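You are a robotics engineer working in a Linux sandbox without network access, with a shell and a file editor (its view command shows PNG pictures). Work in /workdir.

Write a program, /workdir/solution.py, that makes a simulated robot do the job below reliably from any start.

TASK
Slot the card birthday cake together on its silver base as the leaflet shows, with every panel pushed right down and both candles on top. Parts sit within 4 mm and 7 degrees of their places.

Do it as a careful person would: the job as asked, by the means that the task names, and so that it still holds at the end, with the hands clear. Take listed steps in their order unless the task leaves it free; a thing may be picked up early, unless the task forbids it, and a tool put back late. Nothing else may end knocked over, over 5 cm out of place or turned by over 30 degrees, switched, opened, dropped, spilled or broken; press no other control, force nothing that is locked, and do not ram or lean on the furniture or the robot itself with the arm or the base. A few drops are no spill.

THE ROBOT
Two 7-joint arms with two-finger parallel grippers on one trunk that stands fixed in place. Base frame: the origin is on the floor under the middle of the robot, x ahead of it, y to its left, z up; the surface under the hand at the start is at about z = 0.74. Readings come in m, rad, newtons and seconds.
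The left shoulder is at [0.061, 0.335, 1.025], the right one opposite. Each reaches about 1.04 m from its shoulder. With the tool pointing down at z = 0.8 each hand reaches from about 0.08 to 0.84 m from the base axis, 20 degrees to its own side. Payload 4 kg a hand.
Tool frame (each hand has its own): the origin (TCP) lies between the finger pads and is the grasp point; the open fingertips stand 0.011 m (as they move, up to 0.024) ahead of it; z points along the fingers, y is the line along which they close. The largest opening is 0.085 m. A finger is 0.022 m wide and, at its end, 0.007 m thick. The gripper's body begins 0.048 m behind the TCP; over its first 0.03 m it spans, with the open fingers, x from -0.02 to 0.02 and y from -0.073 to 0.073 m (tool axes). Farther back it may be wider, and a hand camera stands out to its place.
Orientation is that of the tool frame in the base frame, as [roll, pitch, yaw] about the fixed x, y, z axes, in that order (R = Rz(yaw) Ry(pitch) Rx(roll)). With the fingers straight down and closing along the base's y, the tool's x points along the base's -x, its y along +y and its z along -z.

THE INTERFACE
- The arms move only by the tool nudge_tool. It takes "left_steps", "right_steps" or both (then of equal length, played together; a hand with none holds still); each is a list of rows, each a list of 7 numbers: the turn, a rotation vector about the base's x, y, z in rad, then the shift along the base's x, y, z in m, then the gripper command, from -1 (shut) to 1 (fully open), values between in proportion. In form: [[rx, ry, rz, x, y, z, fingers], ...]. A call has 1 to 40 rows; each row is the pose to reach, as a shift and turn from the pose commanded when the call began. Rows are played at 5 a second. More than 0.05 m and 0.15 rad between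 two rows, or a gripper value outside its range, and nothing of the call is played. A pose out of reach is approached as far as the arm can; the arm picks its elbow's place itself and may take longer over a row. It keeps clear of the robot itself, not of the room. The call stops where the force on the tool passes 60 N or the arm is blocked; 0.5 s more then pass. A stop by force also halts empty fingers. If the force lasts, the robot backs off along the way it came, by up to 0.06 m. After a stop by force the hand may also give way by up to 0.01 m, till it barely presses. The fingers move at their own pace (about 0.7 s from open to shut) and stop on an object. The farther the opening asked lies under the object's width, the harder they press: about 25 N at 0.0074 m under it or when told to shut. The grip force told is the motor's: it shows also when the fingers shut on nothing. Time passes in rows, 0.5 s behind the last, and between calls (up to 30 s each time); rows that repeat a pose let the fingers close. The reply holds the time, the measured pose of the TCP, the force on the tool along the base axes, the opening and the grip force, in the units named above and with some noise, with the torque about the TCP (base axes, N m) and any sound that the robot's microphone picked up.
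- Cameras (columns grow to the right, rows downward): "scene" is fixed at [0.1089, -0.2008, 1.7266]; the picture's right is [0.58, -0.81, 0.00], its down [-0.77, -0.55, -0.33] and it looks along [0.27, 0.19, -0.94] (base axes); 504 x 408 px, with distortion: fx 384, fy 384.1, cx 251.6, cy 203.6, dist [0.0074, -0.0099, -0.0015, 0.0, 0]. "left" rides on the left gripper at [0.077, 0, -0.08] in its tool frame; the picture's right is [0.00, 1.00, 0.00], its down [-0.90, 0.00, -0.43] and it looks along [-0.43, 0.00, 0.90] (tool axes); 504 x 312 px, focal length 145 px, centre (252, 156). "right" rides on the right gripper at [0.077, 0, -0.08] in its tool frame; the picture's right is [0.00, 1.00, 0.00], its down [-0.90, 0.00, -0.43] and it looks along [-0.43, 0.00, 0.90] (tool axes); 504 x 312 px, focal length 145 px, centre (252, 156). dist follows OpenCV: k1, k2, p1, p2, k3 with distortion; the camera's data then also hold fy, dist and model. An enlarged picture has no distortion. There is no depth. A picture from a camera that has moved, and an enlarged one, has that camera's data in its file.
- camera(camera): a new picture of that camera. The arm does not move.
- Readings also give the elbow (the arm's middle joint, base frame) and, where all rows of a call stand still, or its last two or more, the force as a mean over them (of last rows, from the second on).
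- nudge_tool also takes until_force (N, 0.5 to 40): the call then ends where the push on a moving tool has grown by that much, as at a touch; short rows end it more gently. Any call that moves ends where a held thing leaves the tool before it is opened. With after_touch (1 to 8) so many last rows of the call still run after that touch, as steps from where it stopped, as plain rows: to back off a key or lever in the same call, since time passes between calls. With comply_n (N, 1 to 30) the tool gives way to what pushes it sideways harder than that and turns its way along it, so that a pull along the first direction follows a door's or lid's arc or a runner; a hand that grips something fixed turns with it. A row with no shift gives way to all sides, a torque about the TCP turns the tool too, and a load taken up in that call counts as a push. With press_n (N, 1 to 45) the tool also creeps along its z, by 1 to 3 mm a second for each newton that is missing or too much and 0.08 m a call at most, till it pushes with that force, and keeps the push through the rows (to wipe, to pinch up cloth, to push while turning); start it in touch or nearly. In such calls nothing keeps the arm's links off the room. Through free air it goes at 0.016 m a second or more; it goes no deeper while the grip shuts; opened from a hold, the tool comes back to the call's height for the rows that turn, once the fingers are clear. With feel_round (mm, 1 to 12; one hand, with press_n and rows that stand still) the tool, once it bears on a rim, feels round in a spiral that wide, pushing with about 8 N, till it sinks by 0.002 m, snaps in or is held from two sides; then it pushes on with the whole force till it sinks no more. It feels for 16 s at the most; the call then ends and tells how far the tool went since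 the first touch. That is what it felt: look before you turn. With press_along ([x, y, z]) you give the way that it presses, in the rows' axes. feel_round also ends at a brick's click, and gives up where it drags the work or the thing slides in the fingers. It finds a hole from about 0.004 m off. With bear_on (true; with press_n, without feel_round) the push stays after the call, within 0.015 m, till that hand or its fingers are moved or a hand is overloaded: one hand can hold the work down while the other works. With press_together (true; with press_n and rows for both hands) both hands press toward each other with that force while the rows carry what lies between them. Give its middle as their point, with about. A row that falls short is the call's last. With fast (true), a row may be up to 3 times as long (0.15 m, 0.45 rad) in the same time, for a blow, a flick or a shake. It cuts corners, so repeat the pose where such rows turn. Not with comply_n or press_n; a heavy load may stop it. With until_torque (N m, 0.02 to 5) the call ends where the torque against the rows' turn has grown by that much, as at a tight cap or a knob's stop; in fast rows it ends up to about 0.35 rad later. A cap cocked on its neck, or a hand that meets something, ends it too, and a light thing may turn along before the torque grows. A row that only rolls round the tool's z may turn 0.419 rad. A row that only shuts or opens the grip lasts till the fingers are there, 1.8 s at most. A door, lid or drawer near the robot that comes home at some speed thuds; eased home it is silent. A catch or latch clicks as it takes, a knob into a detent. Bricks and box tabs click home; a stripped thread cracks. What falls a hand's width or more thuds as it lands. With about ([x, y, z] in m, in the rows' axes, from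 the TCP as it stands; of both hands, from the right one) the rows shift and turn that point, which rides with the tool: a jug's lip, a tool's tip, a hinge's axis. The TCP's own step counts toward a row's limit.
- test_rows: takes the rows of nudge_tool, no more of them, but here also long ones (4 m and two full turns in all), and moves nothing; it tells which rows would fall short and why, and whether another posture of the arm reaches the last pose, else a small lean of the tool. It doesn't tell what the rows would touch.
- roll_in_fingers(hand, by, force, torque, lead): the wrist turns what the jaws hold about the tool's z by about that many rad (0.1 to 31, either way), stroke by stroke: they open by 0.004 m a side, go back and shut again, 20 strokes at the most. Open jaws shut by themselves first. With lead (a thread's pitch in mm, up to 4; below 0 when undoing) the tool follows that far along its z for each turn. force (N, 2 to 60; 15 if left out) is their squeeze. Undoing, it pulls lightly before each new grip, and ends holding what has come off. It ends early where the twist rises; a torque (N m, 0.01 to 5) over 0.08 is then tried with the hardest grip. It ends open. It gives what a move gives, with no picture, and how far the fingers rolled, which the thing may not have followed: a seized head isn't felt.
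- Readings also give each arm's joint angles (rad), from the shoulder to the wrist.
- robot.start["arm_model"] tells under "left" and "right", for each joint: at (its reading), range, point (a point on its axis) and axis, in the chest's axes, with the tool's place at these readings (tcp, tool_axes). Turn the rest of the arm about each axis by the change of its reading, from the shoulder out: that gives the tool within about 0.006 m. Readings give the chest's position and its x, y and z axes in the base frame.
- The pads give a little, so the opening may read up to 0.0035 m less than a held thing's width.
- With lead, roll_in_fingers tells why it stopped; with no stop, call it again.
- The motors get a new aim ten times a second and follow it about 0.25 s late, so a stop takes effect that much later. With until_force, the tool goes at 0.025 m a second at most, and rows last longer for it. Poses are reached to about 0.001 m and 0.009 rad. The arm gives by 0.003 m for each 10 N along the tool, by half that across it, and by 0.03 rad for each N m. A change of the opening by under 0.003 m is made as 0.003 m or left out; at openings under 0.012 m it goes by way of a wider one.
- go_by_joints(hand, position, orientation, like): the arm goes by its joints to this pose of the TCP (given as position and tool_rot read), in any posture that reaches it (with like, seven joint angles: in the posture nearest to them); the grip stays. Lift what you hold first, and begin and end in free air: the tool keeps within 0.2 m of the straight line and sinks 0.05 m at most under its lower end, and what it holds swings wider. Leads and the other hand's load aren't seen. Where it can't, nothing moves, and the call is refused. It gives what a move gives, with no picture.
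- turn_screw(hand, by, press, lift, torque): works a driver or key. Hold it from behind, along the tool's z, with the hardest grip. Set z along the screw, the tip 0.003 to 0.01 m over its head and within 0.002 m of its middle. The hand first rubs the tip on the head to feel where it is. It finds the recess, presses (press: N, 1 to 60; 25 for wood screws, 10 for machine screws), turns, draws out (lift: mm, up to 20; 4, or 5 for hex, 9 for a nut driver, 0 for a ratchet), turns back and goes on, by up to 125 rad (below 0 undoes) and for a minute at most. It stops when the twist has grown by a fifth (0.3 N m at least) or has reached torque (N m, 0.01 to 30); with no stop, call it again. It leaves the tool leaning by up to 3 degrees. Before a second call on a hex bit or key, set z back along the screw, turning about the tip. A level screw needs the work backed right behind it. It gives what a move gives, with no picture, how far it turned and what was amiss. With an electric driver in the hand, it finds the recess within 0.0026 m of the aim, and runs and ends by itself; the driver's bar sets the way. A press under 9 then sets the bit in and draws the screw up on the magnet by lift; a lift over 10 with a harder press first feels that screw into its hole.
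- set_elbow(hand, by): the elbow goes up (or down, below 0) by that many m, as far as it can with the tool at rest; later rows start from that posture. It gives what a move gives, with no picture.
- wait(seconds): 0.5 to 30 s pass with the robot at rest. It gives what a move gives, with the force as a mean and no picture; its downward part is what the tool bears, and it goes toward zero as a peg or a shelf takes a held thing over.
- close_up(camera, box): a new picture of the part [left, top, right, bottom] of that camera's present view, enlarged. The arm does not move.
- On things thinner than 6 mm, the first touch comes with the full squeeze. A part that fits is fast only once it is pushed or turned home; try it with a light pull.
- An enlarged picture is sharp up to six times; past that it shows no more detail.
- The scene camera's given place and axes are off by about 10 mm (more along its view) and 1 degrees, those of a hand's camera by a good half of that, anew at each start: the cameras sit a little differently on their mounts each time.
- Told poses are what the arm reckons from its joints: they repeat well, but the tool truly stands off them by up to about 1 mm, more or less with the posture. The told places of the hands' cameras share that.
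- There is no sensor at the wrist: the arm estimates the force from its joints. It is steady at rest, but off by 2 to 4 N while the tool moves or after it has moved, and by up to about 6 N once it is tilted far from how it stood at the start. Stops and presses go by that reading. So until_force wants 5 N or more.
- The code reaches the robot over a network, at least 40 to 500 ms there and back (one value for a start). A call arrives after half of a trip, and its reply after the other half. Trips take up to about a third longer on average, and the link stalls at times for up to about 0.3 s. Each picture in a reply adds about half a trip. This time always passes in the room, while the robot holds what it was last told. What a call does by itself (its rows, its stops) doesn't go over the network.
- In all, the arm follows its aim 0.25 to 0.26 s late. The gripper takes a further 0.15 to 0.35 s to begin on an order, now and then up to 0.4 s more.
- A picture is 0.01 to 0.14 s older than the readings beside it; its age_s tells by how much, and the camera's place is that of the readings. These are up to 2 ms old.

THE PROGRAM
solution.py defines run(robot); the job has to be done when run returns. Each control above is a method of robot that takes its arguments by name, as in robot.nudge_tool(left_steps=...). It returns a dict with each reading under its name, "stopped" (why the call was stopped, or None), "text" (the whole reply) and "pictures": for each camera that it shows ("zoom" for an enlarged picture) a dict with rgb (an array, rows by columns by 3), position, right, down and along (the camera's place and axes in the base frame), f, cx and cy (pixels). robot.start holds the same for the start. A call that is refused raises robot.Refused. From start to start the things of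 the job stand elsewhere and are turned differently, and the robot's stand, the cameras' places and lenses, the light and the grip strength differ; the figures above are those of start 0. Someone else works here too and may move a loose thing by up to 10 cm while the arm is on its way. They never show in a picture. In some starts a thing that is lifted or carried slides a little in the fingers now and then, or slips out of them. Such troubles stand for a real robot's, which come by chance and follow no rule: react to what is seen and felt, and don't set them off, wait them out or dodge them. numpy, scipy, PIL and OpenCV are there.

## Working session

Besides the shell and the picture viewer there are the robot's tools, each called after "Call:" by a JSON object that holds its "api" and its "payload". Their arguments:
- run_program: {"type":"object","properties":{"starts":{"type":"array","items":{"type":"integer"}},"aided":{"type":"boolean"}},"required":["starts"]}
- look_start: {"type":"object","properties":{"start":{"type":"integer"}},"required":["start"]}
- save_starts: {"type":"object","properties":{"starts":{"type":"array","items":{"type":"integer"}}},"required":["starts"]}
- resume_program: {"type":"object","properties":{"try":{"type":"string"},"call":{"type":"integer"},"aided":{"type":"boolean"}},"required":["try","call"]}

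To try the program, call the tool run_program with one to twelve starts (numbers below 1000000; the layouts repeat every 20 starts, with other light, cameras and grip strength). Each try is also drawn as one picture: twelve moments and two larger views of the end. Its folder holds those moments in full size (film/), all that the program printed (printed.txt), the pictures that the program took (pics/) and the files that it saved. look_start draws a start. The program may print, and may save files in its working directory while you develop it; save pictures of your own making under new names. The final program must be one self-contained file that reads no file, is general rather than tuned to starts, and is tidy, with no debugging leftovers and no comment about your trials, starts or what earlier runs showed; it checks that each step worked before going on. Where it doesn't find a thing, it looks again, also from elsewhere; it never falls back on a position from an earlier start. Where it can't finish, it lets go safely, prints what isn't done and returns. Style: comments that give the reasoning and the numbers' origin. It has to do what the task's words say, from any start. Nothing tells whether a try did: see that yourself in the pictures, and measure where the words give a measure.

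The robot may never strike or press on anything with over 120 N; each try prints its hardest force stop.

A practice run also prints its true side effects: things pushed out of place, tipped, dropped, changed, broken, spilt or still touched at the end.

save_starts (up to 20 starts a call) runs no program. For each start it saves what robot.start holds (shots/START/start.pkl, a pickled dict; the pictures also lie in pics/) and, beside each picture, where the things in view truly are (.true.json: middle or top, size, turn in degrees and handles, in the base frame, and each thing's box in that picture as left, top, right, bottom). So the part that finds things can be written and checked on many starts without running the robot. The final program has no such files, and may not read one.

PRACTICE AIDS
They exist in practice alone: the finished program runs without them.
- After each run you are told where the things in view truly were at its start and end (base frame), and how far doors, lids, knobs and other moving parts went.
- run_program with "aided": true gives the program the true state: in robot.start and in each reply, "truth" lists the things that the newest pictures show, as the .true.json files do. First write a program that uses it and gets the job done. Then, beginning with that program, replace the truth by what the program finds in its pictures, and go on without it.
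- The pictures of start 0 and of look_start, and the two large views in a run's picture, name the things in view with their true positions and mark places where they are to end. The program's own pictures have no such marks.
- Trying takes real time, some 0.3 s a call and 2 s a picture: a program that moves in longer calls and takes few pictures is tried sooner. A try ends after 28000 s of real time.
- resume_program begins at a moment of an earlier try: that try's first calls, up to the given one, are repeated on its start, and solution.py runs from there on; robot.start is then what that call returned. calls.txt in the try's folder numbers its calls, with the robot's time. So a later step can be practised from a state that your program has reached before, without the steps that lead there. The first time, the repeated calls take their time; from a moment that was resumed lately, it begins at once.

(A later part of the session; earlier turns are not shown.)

```bash
cd /workdir && ls && wc -l src/*.py && cat build.sh && cat src/a_head.py
```

```text
build.sh
cases
dev
old
pics
runs
shots
solution.py
src
start0
view
  200 src/a_head.py
  219 src/b_see.py
  248 src/c_parts.py
  136 src/d_hand.py
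  140 src/e_push.py
  579 src/f_job.py
 1522 total
#!/bin/bash
# build.sh [dev]
cd /workdir
if [ "$1" = dev ]; then cat src/*.py dev/wrap.py > solution.py; else cat src/*.py > solution.py; fi
python -c "import ast;ast.parse(open('solution.py').read())" && wc -l solution.py
"""Slot the card birthday cake together on its silver base.

The leaflet's order: the five pink panels go into the base's slots, tallest first; the five
cream panels go crosswise into the pink ones; the two candles go on the tall pink panel.

The slots leave 0.3 mm a side, far less than the cameras are mounted to, so each hand's camera
is first calibrated on the base. Then, part by part, one hand finds and takes the part, the
other hand's camera measures how it lies in the fingers, and the first hand feels it into its
place and pushes it down till the height shows that it is home.

Lengths are in m and angles in rad. Sizes of the kit were measured in close-up pictures.
"""
import itertools
from contextlib import suppress
from dataclasses import dataclass

import cv2
import numpy as np
from scipy import ndimage
from scipy.optimize import least_squares
from scipy.spatial import cKDTree
from scipy.spatial.transform import Rotation

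MM = 0.001
QUARTER = np.pi / 2
X, Y, Z = np.eye(3)


class Trouble(Exception):
    """A step did not work."""


class Slipped(Trouble):
    """The part is not in the fingers."""


# ---------------------------------------------------------------------------------- geometry

def length(vector):
    return np.linalg.norm(vector, axis=-1)


def turn(vector):
    return Rotation.from_rotvec(vector).as_matrix()


def turn_between(R_from, R_to):
    return Rotation.from_matrix(R_to @ R_from.T).as_rotvec()


class Pose:
    """A rigid frame: its origin p and its axes, the columns of R. Calling it maps points."""

    def __init__(self, p=(0, 0, 0), R=np.eye(3)):
        self.p, self.R = np.array(p, float), np.array(R, float)

    def __mul__(self, other):
        return Pose(self(other.p), self.R @ other.R)

    def __call__(self, points):
        return np.asarray(points) @ self.R.T + self.p

    def inverse(self):
        return Pose(-self.p @ self.R, self.R.T)

    def shifted(self, by):
        return Pose(self.p + by, self.R)

    def at_height(self, z):
        return self.shifted(Z * (z - self.p[2]))

    def varied(self, change):
        """This frame shifted by change[:3] and turned by change[3:], both in its own axes."""
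        return self * Pose(change[:3], turn(change[3:]))

    @property
    def yaw(self):
        return np.arctan2(self.R[1, 0], self.R[0, 0])


def upright(p, yaw=0.0):
    return Pose(p, turn(Z * yaw))


def nearest_yaw(yaw, wanted):
    """The parts look the same after half a turn: the equal yaw that is nearest to the wanted."""
    return yaw + np.pi * round((wanted - yaw) / np.pi)


def grid(centre, half, step):
    """A level square of points round the centre; its rows go along x, its columns along y."""
    count = round(half / step)
    ticks = np.arange(-count, count + 1) * step
    return np.asarray(centre) + ticks[:, None, None] * X + ticks[None, :, None] * Y


def flat(points):
    """Points seen from above, as complex numbers: multiplying turns them."""
    return points[..., 0] + 1j * points[..., 1]


def corners(low, high):
    return np.array(list(itertools.product(*zip(low, high))))


# ----------------------------------------------------------------------------------- the kit
# The base's frame lies in the middle of its top, with the slots along its y. A part's frame
# has x along the card and z up; it lies in the middle of the edge that the part stands on
# (a pink panel's tab reaches below it).

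TABLE = 0.74
BOARD_THICKNESS = 10 * MM
BASE_RADIUS, BASE_THICKNESS = 85 * MM, 12 * MM
SLOTS = np.array([0, 30, -30, 58, -58]) * MM      # in the leaflet's order; slits lie alike
SLOT_LENGTH, SLOT_WIDTH = 50.8 * MM, 2.6 * MM
CARD = 2 * MM
TAB, TAB_WIDTH = 9 * MM, 50 * MM
HOLDER, HOLDER_DEPTH = 12 * MM, 22 * MM           # the blocks that the parts wait in

TIER_TOPS = np.array([34, 62, 88]) * MM
DOT_HEIGHTS = np.array([15.5, 43.5, 69.5]) * MM
DOT_RADIUS = 1.35 * MM
ICING = 8.5 * MM                                  # the printed band along each tier's top
# Width and number of printed dots of each tier, from the bottom up.
TALL = ((148 * MM, 14), (102 * MM, 10), (50 * MM, 5))
MEDIUM = ((135.3 * MM, 13), (82.5 * MM, 8))
LOW = ((91.9 * MM, 9),)

CANDLE_WIDTH, CANDLE_HEIGHT = 16 * MM, 54 * MM
CANDLE_BODY = 41 * MM                             # the teal part, under the flame
NOTCH_OFFSET, NOTCH_SEAT = 15 * MM, 73 * MM       # where a candle's foot ends on the tall pink
NOTCH_CATCH = 7 * MM

# How far off a part may be, along the card and across it, and still find its way in (measured
# by trying: tabs and slits have slanted corners, but the base's slots have none).
PLAY = {"pink": (2 * MM, 0.6 * MM), "cream": (2.5 * MM, 1.3 * MM), "teal": (1.6 * MM, MM)}


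@dataclass(eq=False)
class Part:
    name: str
    colour: str
    tiers: tuple
    width: float
    height: float
    tab: float
    place: Pose          # where it belongs, in the base's frame
    catch: float         # how far over that place it first meets its slot
    release: float       # how far over that place the fingers let go
    grip_along: float    # the fingers' place along the card
    grip_depth: float    # how far the fingertips reach down from its top

    def box(self, margin):
        """Corners of a box round the part, in its own frame."""
        half = self.width / 2 + margin
        return corners([-half, -margin, -self.tab - margin], [half, margin, self.height + margin])

    def holder(self):
        """Points all over the top of the block that it waits in."""
        points = grid(Z * (HOLDER - self.tab), 40 * MM, MM)
        return points[(abs(points[..., 0]) < self.width / 2 + 6 * MM)
                      & (abs(points[..., 1]) < HOLDER_DEPTH / 2)]

    def outline(self):
        """Points round the part's edge, 2 mm apart; their mean is near its centre of mass."""
        widths = [width for width, _ in self.tiers] or [self.width]
        levels = [0, *TIER_TOPS[:len(widths) - 1], self.height]
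        side = [(TAB_WIDTH / 2, 0, -self.tab), (TAB_WIDTH / 2, 0, 0)] if self.tab else []
        side += [(width / 2, 0, z) for k, width in enumerate(widths) for z in levels[k:k + 2]]
        ring = np.array(side + [(-x, y, z) for x, y, z in side[::-1]] + side[:1])
        return np.vstack([np.linspace(a, b, round(length(b - a) / (2 * MM)), endpoint=False)
                          for a, b in zip(ring, ring[1:])])


def leaflet():
    """The twelve parts in the order of the leaflet's steps.

    The fingers' knuckles begin 39 mm behind the tips and must stay over the next panel, which
    is up to 28 mm taller. So a panel is let go a little high, and then pushed down. A cream
    panel is held 15 mm off its middle, where the 22 mm wide fingers pass between two pink ones.
    A candle is held by its body, and let go just short of its seat: a push would bend the pink
    panel, which springs back and tips the candles.
    """
    sizes = [("tall", TALL)] + 2 * [("medium", MEDIUM)] + 2 * [("low", LOW)]
    pinks, creams = [], []
    for (size, tiers), offset in zip(sizes, SLOTS):
        width, height = tiers[0][0], TIER_TOPS[len(tiers) - 1]
        pinks.append(Part(f"{size} pink panel", "pink", tiers, width, height, TAB,
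                          upright(X * offset, QUARTER), catch=TAB, release=4 * MM,
                          grip_along=0, grip_depth=15 * MM))
        creams.append(Part(f"{size} cream panel", "cream", tiers, width, height, 0,
                           upright(Y * offset), catch=height, release=7 * MM,
                           grip_along=15 * MM, grip_depth=17 * MM))
    candles = [Part("candle", "teal", (), CANDLE_WIDTH, CANDLE_HEIGHT, 0,
                    upright([0, side * NOTCH_OFFSET, NOTCH_SEAT]), catch=NOTCH_CATCH,
                    release=1.5 * MM, grip_along=0, grip_depth=26 * MM)
               for side in (-1, 1)]
    return pinks + creams + candles
```

```bash
cd /workdir && cat src/f_job.py
```

```text
# ----------------------------------------------------------------------------------- the job
# Heights count from the base's top. The tallest things are the panels (0.088) and, at the very
# end, the candles on them (0.127).

CARRY = 0.11              # a carried panel's lowest point
CARRY_CANDLE = 0.145
LOOK = 0.13               # the tool while it looks at a standing part
TRAVEL = 0.2              # the empty tool
HOVER = 0.23              # the same when going by the joints, which may sink by 0.05
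OVERVIEW = 0.3


class Aim:
    """How likely a slot is to lie so far off where it was seen, along the card and across it.

    The cameras are good to about 1 mm. Most of that error is the same from one part to the
    next, so what the taps tell is kept for the next part of the kind.
    """
    STEP = 0.1 * MM

    def __init__(self, play):
        self.play = np.array(play)
        self.offsets = grid([0, 0, 0], 4 * MM, self.STEP)
        self.chance = np.exp(-(length(self.offsets) / MM) ** 2 / 2)

    def best(self):
        catches = ndimage.gaussian_filter(self.chance, 0.6 * self.play / self.STEP, mode="constant")
        return self.offsets[np.unravel_index(catches.argmax(), catches.shape)]

    def note(self, offset, went_in):
        fits = 0.9 * np.exp(-length((self.offsets - offset)[..., :2] / self.play) ** 4) + 0.02
        self.chance *= fits if went_in else 1 - fits
        if went_in:
            self.chance = ndimage.gaussian_filter(self.chance, 0.5 * MM / self.STEP)


class Job:
    def __init__(self, robot):
        self.robot = robot
        self.hands = [Hand(robot, "left"), Hand(robot, "right")]    # the worker, the watcher
        self.base = None
        self.board = None         # points all over its top
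        self.stands = {}          # each part's pose in its holder
        self.parts = leaflet()
        self.todo = list(self.parts)
        self.aims = {(hand, colour): Aim(PLAY[colour]) for hand in self.hands for colour in PLAY}

    @property
    def worker(self):
        return self.hands[0]

    @property
    def watcher(self):
        return self.hands[1]

    def over_base(self, x, y, z):
        return self.base.p + [x, y, z]

    def do(self):
        self.find_base()
        self.calibrate(self.worker)
        self.go_aside(self.worker)
        self.calibrate(self.watcher)
        self.take_stock()
        while self.todo:
            self.add(self.todo[0])
            self.todo.pop(0)
        self.stand_up([part for part in self.parts if not part.tiers])

    # ---- the base and the cameras

    def find_base(self):
        """Look for the base from beside the table's middle, then from nearer and farther."""
        for x in (0.45, 0.35, 0.55):
            for hand in self.hands:
                hand.unwind([x, hand.side * 0.3, TABLE + 0.34])
            middle = [0.5, 0, TABLE + BOARD_THICKNESS + BASE_THICKNESS]
            scene = View(self.robot.camera(camera="scene")["pictures"]["scene"])
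            spots = [spot_base(view, middle, 0.35) for view in [scene] + [h.look() for h in self.hands]]
            place, score = max(spots, key=lambda spot: spot[1])
            if score > DISC_SCORE:
                self.base = upright(place)
                return
        raise Trouble("the base is nowhere to be seen")

    def respot_base(self, hand):
        """Find the base anew in a whole picture: it is loose, and may have been moved."""
        place, score = spot_base(hand.look(), self.base.p, 0.15)
        if score > DISC_SCORE:
            self.base = Pose(place, self.base.R)

    def calibrate(self, hand):
        """Find how the hand's camera really sits, and the base with it.

        Three views half a turn apart in all swing the camera round the tool's axis, which
        shows where that axis is. A fourth, slanted one from aside fixes the heights.
        """
        for _ in range(3):
            hand.move(pointing_down(self.over_base(0, 0, TRAVEL), hand.neutral))
            self.respot_base(hand)
            sightings = []
            for quarters in (1, 2, 3):
                hand.move(pointing_down(self.over_base(0, 0, 0.11), hand.side * quarters * QUARTER))
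                seen, edges = empty_base_edges(hand.look(self.base(BASE_BOX * 1.1)), self.base)
                self.base = seen.at_height(self.base.p[2])
                sightings.append(edges)
            self.watch(hand)
            sightings.append(empty_base_edges(hand.look(self.base(BASE_BOX * 1.1)), self.base)[1])
            mount, base, misfit = fit_mount(sightings, self.base)
            # A view has 210 edge points; those of a good fit lie within about 0.15 mm.
            if min(len(edges.points) for edges in sightings) > 80 and np.mean(abs(misfit) < 0.5) > 0.85:
                hand.mount, self.base = mount, base
                return
        raise Trouble(f"the {hand.name} camera's views of the base do not agree")

    def go_high(self, hand, p):
        """Go up, and over to there in a plain posture."""
        if hand.aim.p[2] < self.base.p[2] + HOVER - 0.01:
            hand.move(hand.rise_to(self.base.p[2] + HOVER))
        hand.unwind(p)

    def go_aside(self, hand, ahead=0.0, out=0.29):
        """Go high over the hand's half of the board, well clear of the other hand."""
        self.go_high(hand, self.over_base(ahead, hand.side * out, OVERVIEW))

    def watch(self, hand, swing=0.0):
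        """Stand beside the base, looking across it with the fingers out of the picture."""
        beside = pointing_down([0, hand.side * 0.21, 0.23], hand.inward, lean=0.7)
        post = upright(self.base.p, hand.side * swing) * beside
        if length(hand.aim.p - post.p) > 0.015:
            hand.move(hand.rise_to(self.base.p[2] + TRAVEL), post, opening=WIDE)

    def see_base(self, slots=()):
        """Measure the base with the worker's camera, which shares the errors of its arm."""
        hand = self.worker
        base = track_base(hand.look(self.base(BASE_BOX)), self.base, slots)
        if base is None:
            self.respot_base(hand)
            base = track_base(hand.look(self.base(BASE_BOX)), self.base, slots)
        if base is None:
            raise Trouble("the base is not in view")
        self.base = base

    def see_slots(self):
        """Measure the base's turn too: from over its middle, all the empty slots are in view."""
        hand = self.worker
        slots = np.array([part.place.p[0] for part in self.todo if part.colour == "pink"])
        if len(slots):
            over = pointing_down(self.over_base(0, 0, TRAVEL), self.seat(self.todo[0]).yaw)
            hand.move(hand.rise_to(over.p[2]), over)
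            self.see_base(slots)

    # ---- finding and taking a part

    def overview(self, hand, ahead=0.0):
        """A picture of the hand's half of the board."""
        self.go_aside(hand, ahead)
        return hand.look(self.base.p + corners([-0.22, -hand.side * 0.1, 0], [0.2, hand.side * 0.45, 0]))

    def take_stock(self):
        """Note the board and where the parts wait, to steer a fallen panel past them."""
        views = [self.overview(hand) for hand in self.hands[::-1]]
        places = grid(self.base.p - Z * BASE_THICKNESS, 0.48, 1.5 * MM)
        self.board = np.vstack([places[board_area(view, places)] for view in views])
        for part in self.parts:
            for guess in (guess for view in views for guess in survey(view, self.base, part)):
                if all(length((guess.p - other.p)[:2]) > 0.025 for other in self.stands.values()):
                    self.stands[part] = guess
                    break

    def find(self, part):
        """Where the part stands, or None; the hand on whose side that is becomes the worker."""
        emptied = [pose.p for other, pose in self.stands.items() if other not in self.todo]
        for ahead, swing in ((0, 0), (-0.06, 0.35), (0.04, -0.35)):
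            for _ in self.hands:
                hand = self.worker
                guesses = survey(self.overview(hand, ahead), self.base, part)
                # An empty holder looks much like a small panel, so those come last.
                guesses.sort(key=lambda guess: any(length(guess.p - p) < 0.025 for p in emptied))
                for guess in guesses:
                    if hand.side * (guess.p[1] - self.base.p[1]) > -0.12:
                        pose = self.look_closely(part, guess, swing)
                        if pose:
                            return pose
                self.hands.reverse()
        return None

    def look_closely(self, part, guess, swing):
        """Look at the part's face, about 35 degrees from above, from beyond it."""
        hand = self.worker
        yaw = nearest_yaw(guess.yaw + QUARTER, hand.neutral) + swing
        for lean in np.linspace(0.3, 0, 7):       # upright enough to be within reach
            spot = upright(guess.p, yaw)(-X * lean / 15)
            tool = pointing_down(spot, yaw, lean).at_height(self.base.p[2] + LOOK)
            if hand.reach(tool) < WRIST_FAR:
                break
        travel = self.base.p[2] + TRAVEL
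        hand.move(hand.rise_to(travel), tool.at_height(travel), tool, opening=WIDE)
        return match_standing(hand.look(guess(part.box(15 * MM))), part, guess)

    def grip_pose(self, part, pose):
        """The tool's pose to take the part that stands there."""
        hand = self.worker

        def tool(along, lean):
            tips = [along, 0, part.height - part.grip_depth]
            return pose * pointing_down(tips, lean=lean) * Pose(-Z * FINGERTIP)

        if hand.reach(tool(part.grip_along, 0)) > WRIST_NEAR:
            return tool(part.grip_along, 0)
        # Too near the shoulder: take it towards the end (45 mm out clears the crossing panel
        # at 30 mm) and lean the wrist away along the card.
        away = np.sign((pose.p - hand.shoulder) @ pose.R[:, 0])
        along = away * min(45 * MM, part.width / 2) if part.tiers else 0
        for lean in np.linspace(0, 0.35, 15):
            if hand.reach(tool(along, -away * lean)) > WRIST_NEAR:
                break
        return tool(along, -away * lean)

    def grip(self, part, pose):
        """Bring the open fingers down over the standing part, and shut them on its faces."""
        hand = self.worker
        if hand.push(self.grip_pose(part, pose)) < 3 * MM:
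            hand.set_fingers(SHUT)
            if CARD / 2 < hand.width < 2 * CARD:
                hand.note_hold(hand.pose.inverse() * pose)
                return
        self.let_go()
        raise Slipped("the fingers missed it")

    def take(self, part, pose):
        """Take the part that stands there, while the watcher stands by."""
        hand = self.worker
        self.watch(self.watcher)
        pose = upright(pose.p, nearest_yaw(pose.yaw, hand.side * (2.5 if part.tiers else 1.5) * QUARTER))
        tool = self.grip_pose(part, pose)
        over = tool.at_height(self.base.p[2] + LOOK)
        hand.move(hand.rise_to(over.p[2]), over, tool.shifted(Z * (part.grip_depth + 10 * MM)),
                  opening=APPROACH)
        self.grip(part, pose)
        for twin, stand in list(self.stands.items()):     # it may have taken the other of two
            if part in self.stands and twin.name == part.name and length(stand.p - pose.p) < 0.025:
                self.stands[twin], self.stands[part] = self.stands[part], stand

    def set_down(self, part):
        """Stand the held part on the board, with the fingers loosely round it; returns its pose."""
        hand = self.worker
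        spot = upright(self.over_base(-0.02, hand.side * 0.15, part.tab - BASE_THICKNESS), hand.neutral)
        self.carry(part, spot)
        hand.move(self.holding_at(spot.shifted(Z * 0.03)))
        hand.push(self.holding_at(spot.shifted(-Z * 4 * MM)))
        hand.held = None
        hand.play([hand.pose])
        hand.set_fingers(12 * MM)
        return spot

    def regrip(self, part):
        """Take a fresh, straight grip on the held part."""
        self.inspect(part)
        self.grip(part, self.set_down(part))
        self.see_slots()

    def retrieve(self, part, near, radius):
        """Pick the part up if it lies fallen within the radius; False if it is not seen there."""
        if not part.tiers:
            return False
        rescue = Rescue(self, part)
        pose = rescue.search(near, radius)
        if pose:
            rescue.pick_up(pose)
            self.regrip(part)
        return bool(pose)

    # ---- putting it in

    def holding_at(self, pose):
        """The tool's pose that brings the held part to this pose."""
        return pose * self.worker.held.inverse()

    def carry(self, part, pose):
        """Draw the held part straight up, gently at first, and bring it high over this pose."""
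        hand = self.worker
        z = self.base.p[2] + (CARRY + part.tab if part.tiers else CARRY_CANDLE)
        now = hand.aim * hand.held
        way = [now.shifted(Z * 8 * MM), now.at_height(z), pose.at_height(z)]
        hand.move(*map(self.holding_at, way))

    def inspect(self, part):
        """Show the part's face to the watcher over the base, to see how it lies in the fingers."""
        hand = self.worker
        self.carry(part, upright(self.base.p, hand.neutral))
        for swing in (0, 0.25):
            self.watch(self.watcher, swing)
            guess = hand.pose * hand.held
            pose = match_held(self.watcher.look(guess(part.box(20 * MM))), part, guess)
            if pose:
                hand.note_hold(hand.pose.inverse() * pose)
                return

    def seat(self, part):
        """The part's place on the base, turned the way round that suits the wrist."""
        place = self.base * part.place
        return upright(place.p, nearest_yaw(place.yaw, self.worker.side * 2.5 * QUARTER))

    def lower(self, part):
        """Tap with the held part till its slot takes it, and lower it; True if it is in.

        A tap asks for 4 mm more than the slot's mouth allows, which makes about 6 N. Heights
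        are good to about 1 mm, so a part that bears 2 mm early has slid in the fingers.
        """
        hand, aim = self.worker, self.aims[self.worker, part.colour]
        for _ in range(5):
            offset = aim.best()
            over, tap, end = (self.holding_at(self.seat(part) * Pose(offset + Z * height))
                              for height in (part.catch + 3 * MM, part.catch - 4 * MM, part.release))
            over_mouth = hand.push(over, over, tap) - 4 * MM
            if over_mouth > 2 * MM:
                return False
            aim.note(offset, went_in=over_mouth < -2 * MM)
            if over_mouth < -2 * MM:
                # A cream panel's last crossing lies 17 mm over its seat.
                return hand.push(end) + part.release < 14 * MM
        return False

    def put_in(self, part):
        """Bring the held part into its place; True if it went in."""
        for attempt in range(4):
            if attempt:
                self.inspect(part)
                self.see_slots()
            self.carry(part, self.seat(part))
            self.see_base()
            # However far it may have slid in the fingers, it hangs clear at this height.
            clear = part.catch + part.grip_depth + 3 * MM
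            self.worker.move(self.holding_at(self.seat(part).shifted(Z * clear)))
            self.see_base()
            if self.lower(part):
                return True
        return False

    def let_go(self):
        """Take any push off, open just enough, and draw the fingers straight up."""
        hand = self.worker
        hand.held = None
        hand.play([hand.pose])
        hand.set_fingers(max(RELEASE, hand.opening))
        hand.move(hand.aim.shifted(Z * 0.035), step=0.02)

    def press_down(self, part):
        """Push on the panel's top edge with the shut fingertips; True if that edge is home.

        Touch tells a height to 0.6 mm and the cameras that of the base to 0.9 mm.
        """
        hand = self.worker
        tips = pointing_down([part.grip_along, 0, part.height])
        tool = self.seat(part) * tips * Pose(-Z * FINGERTIP)
        over = tool.shifted(Z * 0.025)
        hand.move(over.at_height(max(over.p[2], hand.aim.p[2])), over, opening=SHUT)
        proud = hand.push(tool.shifted(-Z * 6 * MM)) - 6 * MM
        hand.move(over)
        return abs(proud) < 3 * MM

    def is_home(self, part):
        """Check the part just let go: a panel by pushing it down, a candle by sight."""
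        if part.tiers:
            return self.press_down(part)
        self.watch(self.worker)
        return self.see_candle(part) is not None

    def add(self, part):
        """Put one part on the cake, and check that it is there."""
        lost = None               # where it got away
        for _ in range(8):
            try:
                if self.worker.held:
                    self.regrip(part)
                elif lost is None or not self.retrieve(part, lost, 0.19):
                    # Over its place it may have dropped right in.
                    if lost is not None and abs(flat(lost - self.seat(part).p)) < 0.06 \
                            and self.is_home(part):
                        return
                    self.see_slots()
                    pose = self.find(part)
                    if pose:
                        self.take(part, pose)
                    elif not self.retrieve(part, self.base.p, 0.45):
                        raise Trouble(f"the {part.name} was not found")
                if self.put_in(part):
                    self.let_go()
                    if self.is_home(part):
                        return
                    lost = self.seat(part).p
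            except Slipped:
                lost = self.worker.pose.p
        raise Trouble(f"the {part.name} would not go into its place")

    # ---- the candles

    def see_candle(self, part):
        """The pose of the candle on the cake, or None.

        From its own side, its lowest 25 mm show against the tall cream panel.
        """
        seat = self.base * part.place
        hand = max(self.hands, key=lambda hand: hand.side * part.place.p[1])
        for swing in (0, 0.25):
            self.watch(hand, swing)
            pose = match_candle(hand.look(seat(part.box(15 * MM))), seat, 0, 25 * MM,
                                [5 * MM, 0, 4 * MM, 0, 0.2, 0])
            if pose and abs(pose.p[2] - seat.p[2]) < 3.5 * MM:
                return pose
        return None

    def stand_up(self, candles):
        """See that the candles stand upright, and right those that lean.

        A candle balances on the pink panel's edge within 3 degrees, or tips over to 9.
        """
        shifts = np.zeros(len(candles))
        for _ in range(8):
            poses = [self.see_candle(part) for part in candles]
            if not all(poses):
                raise Trouble("a candle is not in its place")
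            leans = np.array([pose.R[:, 2] @ self.base.R[:, 0] for pose in poses])
            worst = abs(leans).argmax()
            if abs(leans[worst]) < np.radians(4.5):
                return
            self.cage(candles[worst], shifts[worst])
            self.watch(self.worker)
            shifts[worst] -= np.sign(leans[worst]) * MM
        raise Trouble("a candle leans")

    def cage(self, part, shift):
        """Bring the fingers up to both edges of a candle, 1.5 mm short of squeezing it."""
        hand = self.worker
        tips = (self.base * part.place)([shift, 0, CANDLE_BODY - 8 * MM])
        tool = pointing_down(tips + Z * FINGERTIP, self.base.yaw + hand.inward)
        hand.move(tool.at_height(self.base.p[2] + TRAVEL), tool.shifted(Z * 0.03), opening=40 * MM)
        if hand.push(tool) < 3 * MM:
            hand.set_fingers(CANDLE_WIDTH + 1.5 * MM)
            hand.set_fingers(30 * MM)
        self.let_go()

    def finish(self):
        """Take both hands clear. What one still holds is first set down, on a free spot."""
        for hand in self.hands:
            with suppress(Trouble, self.robot.Refused):
                self.go_aside(hand)


class Rescue:
    """Gets a fallen panel back into the fingers.

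    A flat card cannot be pinched off the board. So it is pushed to the board's edge till its top
    overhangs, and there a finger goes under it.
    """
    LEAN = np.radians(55)         # of the scooping tool; any more, and its body meets the table
    GAP = 13 * MM                 # lets the upper finger pass over the card
    POSTURE = [0.9, 0.87, 0, 2.2, 0.7, -0.7, 1.5]     # elbow up, for the tool leaning like that

    def __init__(self, job, part):
        self.job, self.part, self.hand = job, part, None
        self.rng = np.random.default_rng()
        disc = grid(job.base.p, BASE_RADIUS, MM)
        things = [disc[length(disc - job.base.p) < BASE_RADIUS]]
        for other, stand in job.stands.items():
            things.append(stand(other.holder()))
            if other is not part:
                things.append((stand if other in job.todo else job.seat(other))(other.outline()))
        self.clutter = Clutter(job.board, things)

    def use(self, hand):
        """Make this hand the worker. It may need the other's side, so the other goes far out."""
        job = self.job
        if hand is not self.hand:
            job.hands.sort(key=lambda other: other is not hand)
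            job.go_aside(job.watcher, 0.56 - job.base.p[0], 0.4)
            self.hand = hand

    def look_at(self, spot):
        """The panel's pose as seen from straight over this spot, by the hand that reaches it best."""
        spot = np.r_[spot[:2], self.clutter.board]
        easy = (WRIST_NEAR + WRIST_FAR) / 2
        self.use(min(self.job.hands, key=lambda hand: abs(hand.reach(pointing_down(spot)) - easy)))
        over = pointing_down(spot, self.hand.neutral) * Pose(-self.hand.camera.p)
        self.job.go_high(self.hand, over.at_height(self.job.base.p[2] + HOVER).p)
        view = self.hand.look(spot + corners([-0.1, -0.1, 0], [0.1, 0.1, 0]))
        return match_fallen(view, self.part, self.clutter)

    def middle(self, pose):
        return pose(self.part.outline()).mean(axis=0)

    def search(self, near, radius):
        """The fallen panel's pose, or None. The steps let one picture or another show all of it."""
        spots = near + grid([0, 0, 0], radius, 0.06).reshape(-1, 3) * [1, 1.5, 1]
        spots = spots[(length(spots - near) < radius) & (self.clutter.height(spots, 0.02) >= self.clutter.board)]
        for spot in sorted(spots, key=lambda spot: length(spot - near)):
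            pose = self.look_at(spot)
            # Seen aslant, a low panel that stands may look like one that leans.
            if pose and abs(flat(self.middle(pose) - spot)) > 0.03:
                pose = self.look_at(self.middle(pose))
            if pose and pose.R[2, 2] < np.cos(0.25):
                return pose
        return None

    def pick_up(self, pose):
        job = self.job
        berth = Berth(job.board, job.base, 1 if self.middle(pose)[1] > job.base.p[1] else -1)
        chance = MM
        for _ in range(30):
            grip = berth.grip(self.part, pose)
            if grip is not None:
                return self.scoop(berth, pose, grip)
            pushes = plan_pushes(self.part, pose, self.clutter, berth, self.hand, self.rng)
            if not pushes:
                break
            push = min(pushes, key=lambda push: push.cost + self.rng.normal(0, chance))
            self.shove(push)
            before, pose = pose, self.search(push.goal, 0.19)
            if pose is None:
                raise Slipped("it is out of sight")
            # After a push that did nothing, more chance in the choice brings another kind.
            moved = length(pose(self.part.outline()) - before(self.part.outline())).mean()
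            chance = MM if moved > 4 * MM else chance + 0.01
        raise Trouble(f"the fallen {self.part.name} could not be pushed to the board's edge")

    def shove(self, push):
        """Come down behind the panel, feel for the floor if the tips must run on it, and push."""
        hand, top = self.hand, self.job.base.p[2] + LOOK
        hand.move(push.start.at_height(hand.aim.p[2]), push.start.at_height(top), opening=SHUT)
        feel = 4 * MM if push.on_floor else 0
        over = hand.push(push.start.shifted(-Z * feel))
        if over < feel + 3 * MM:                  # else it came down on something
            z = hand.pose.p[2] - 0.5 * MM if push.on_floor and over > MM else push.start.p[2] + MM
            hand.push(push.start.at_height(z), push.end.at_height(z))
        back = push.start.p - push.end.p
        off = hand.aim.shifted(back / length(back) * 3 * MM + Z * MM)
        hand.move(off, off.shifted(Z * 0.02), off.at_height(self.job.base.p[2] + HOVER))

    def scoop(self, berth, pose, grip):
        """Slide the lower finger along the table, under the top edge; shut, and lift."""
        job = self.job
        self.use(min(job.hands, key=lambda hand: hand.side * berth.side))
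        hand, side = self.hand, berth.side

        def tool(ahead, z, lean=self.LEAN, gap=self.GAP):
            """The pose that has the lower fingertip so far past the top edge, at that height."""
            tip = [grip[0], grip[1] + side * ahead, z]
            R = turn(-Z * side * berth.OUTWARD) @ turn(X * side * lean) @ pointing_down(tip).R
            return Pose(tip, R) * Pose([0, side * gap / 2, -FINGERTIP])

        board, high = self.clutter.board, job.base.p[2] + OVERVIEW
        job.go_aside(hand)
        hand.swing(tool(-0.01, high), self.POSTURE)
        hand.move(tool(-0.01, board + 0.02), opening=self.GAP)
        # With its back on the table, the fingertip is 6 mm under the board's top.
        z = board - 0.01 + hand.push(tool(-0.01, board - 0.01)) + MM
        if z < board - 2 * MM:
            hand.push(tool(-0.01, z), tool(0.01, z))
            hand.set_fingers(SHUT)
            # Lifted, the card swings into the pads' plane, held by its top 6 mm.
            held = tool(6 * MM, grip[2], QUARTER, 0).inverse() * pose
            hand.note_hold(held if held.R[1, 1] > 0 else held * upright([0, 0, 0], np.pi))
        hand.move(hand.aim.shifted(Z * 0.075), step=5 * MM)
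        hand.move(hand.rise_to(high))
        job.go_aside(hand)
        if not hand.held:
            raise Slipped("the finger did not get under it")


def run(robot):
    job = Job(robot)
    try:
        job.do()
        print("The cake is built.")
    except (Trouble, robot.Refused) as trouble:
        print(f"Stopped: {trouble}.")
        print("Not done: " + ", ".join(part.name for part in job.todo))
    job.finish()
```

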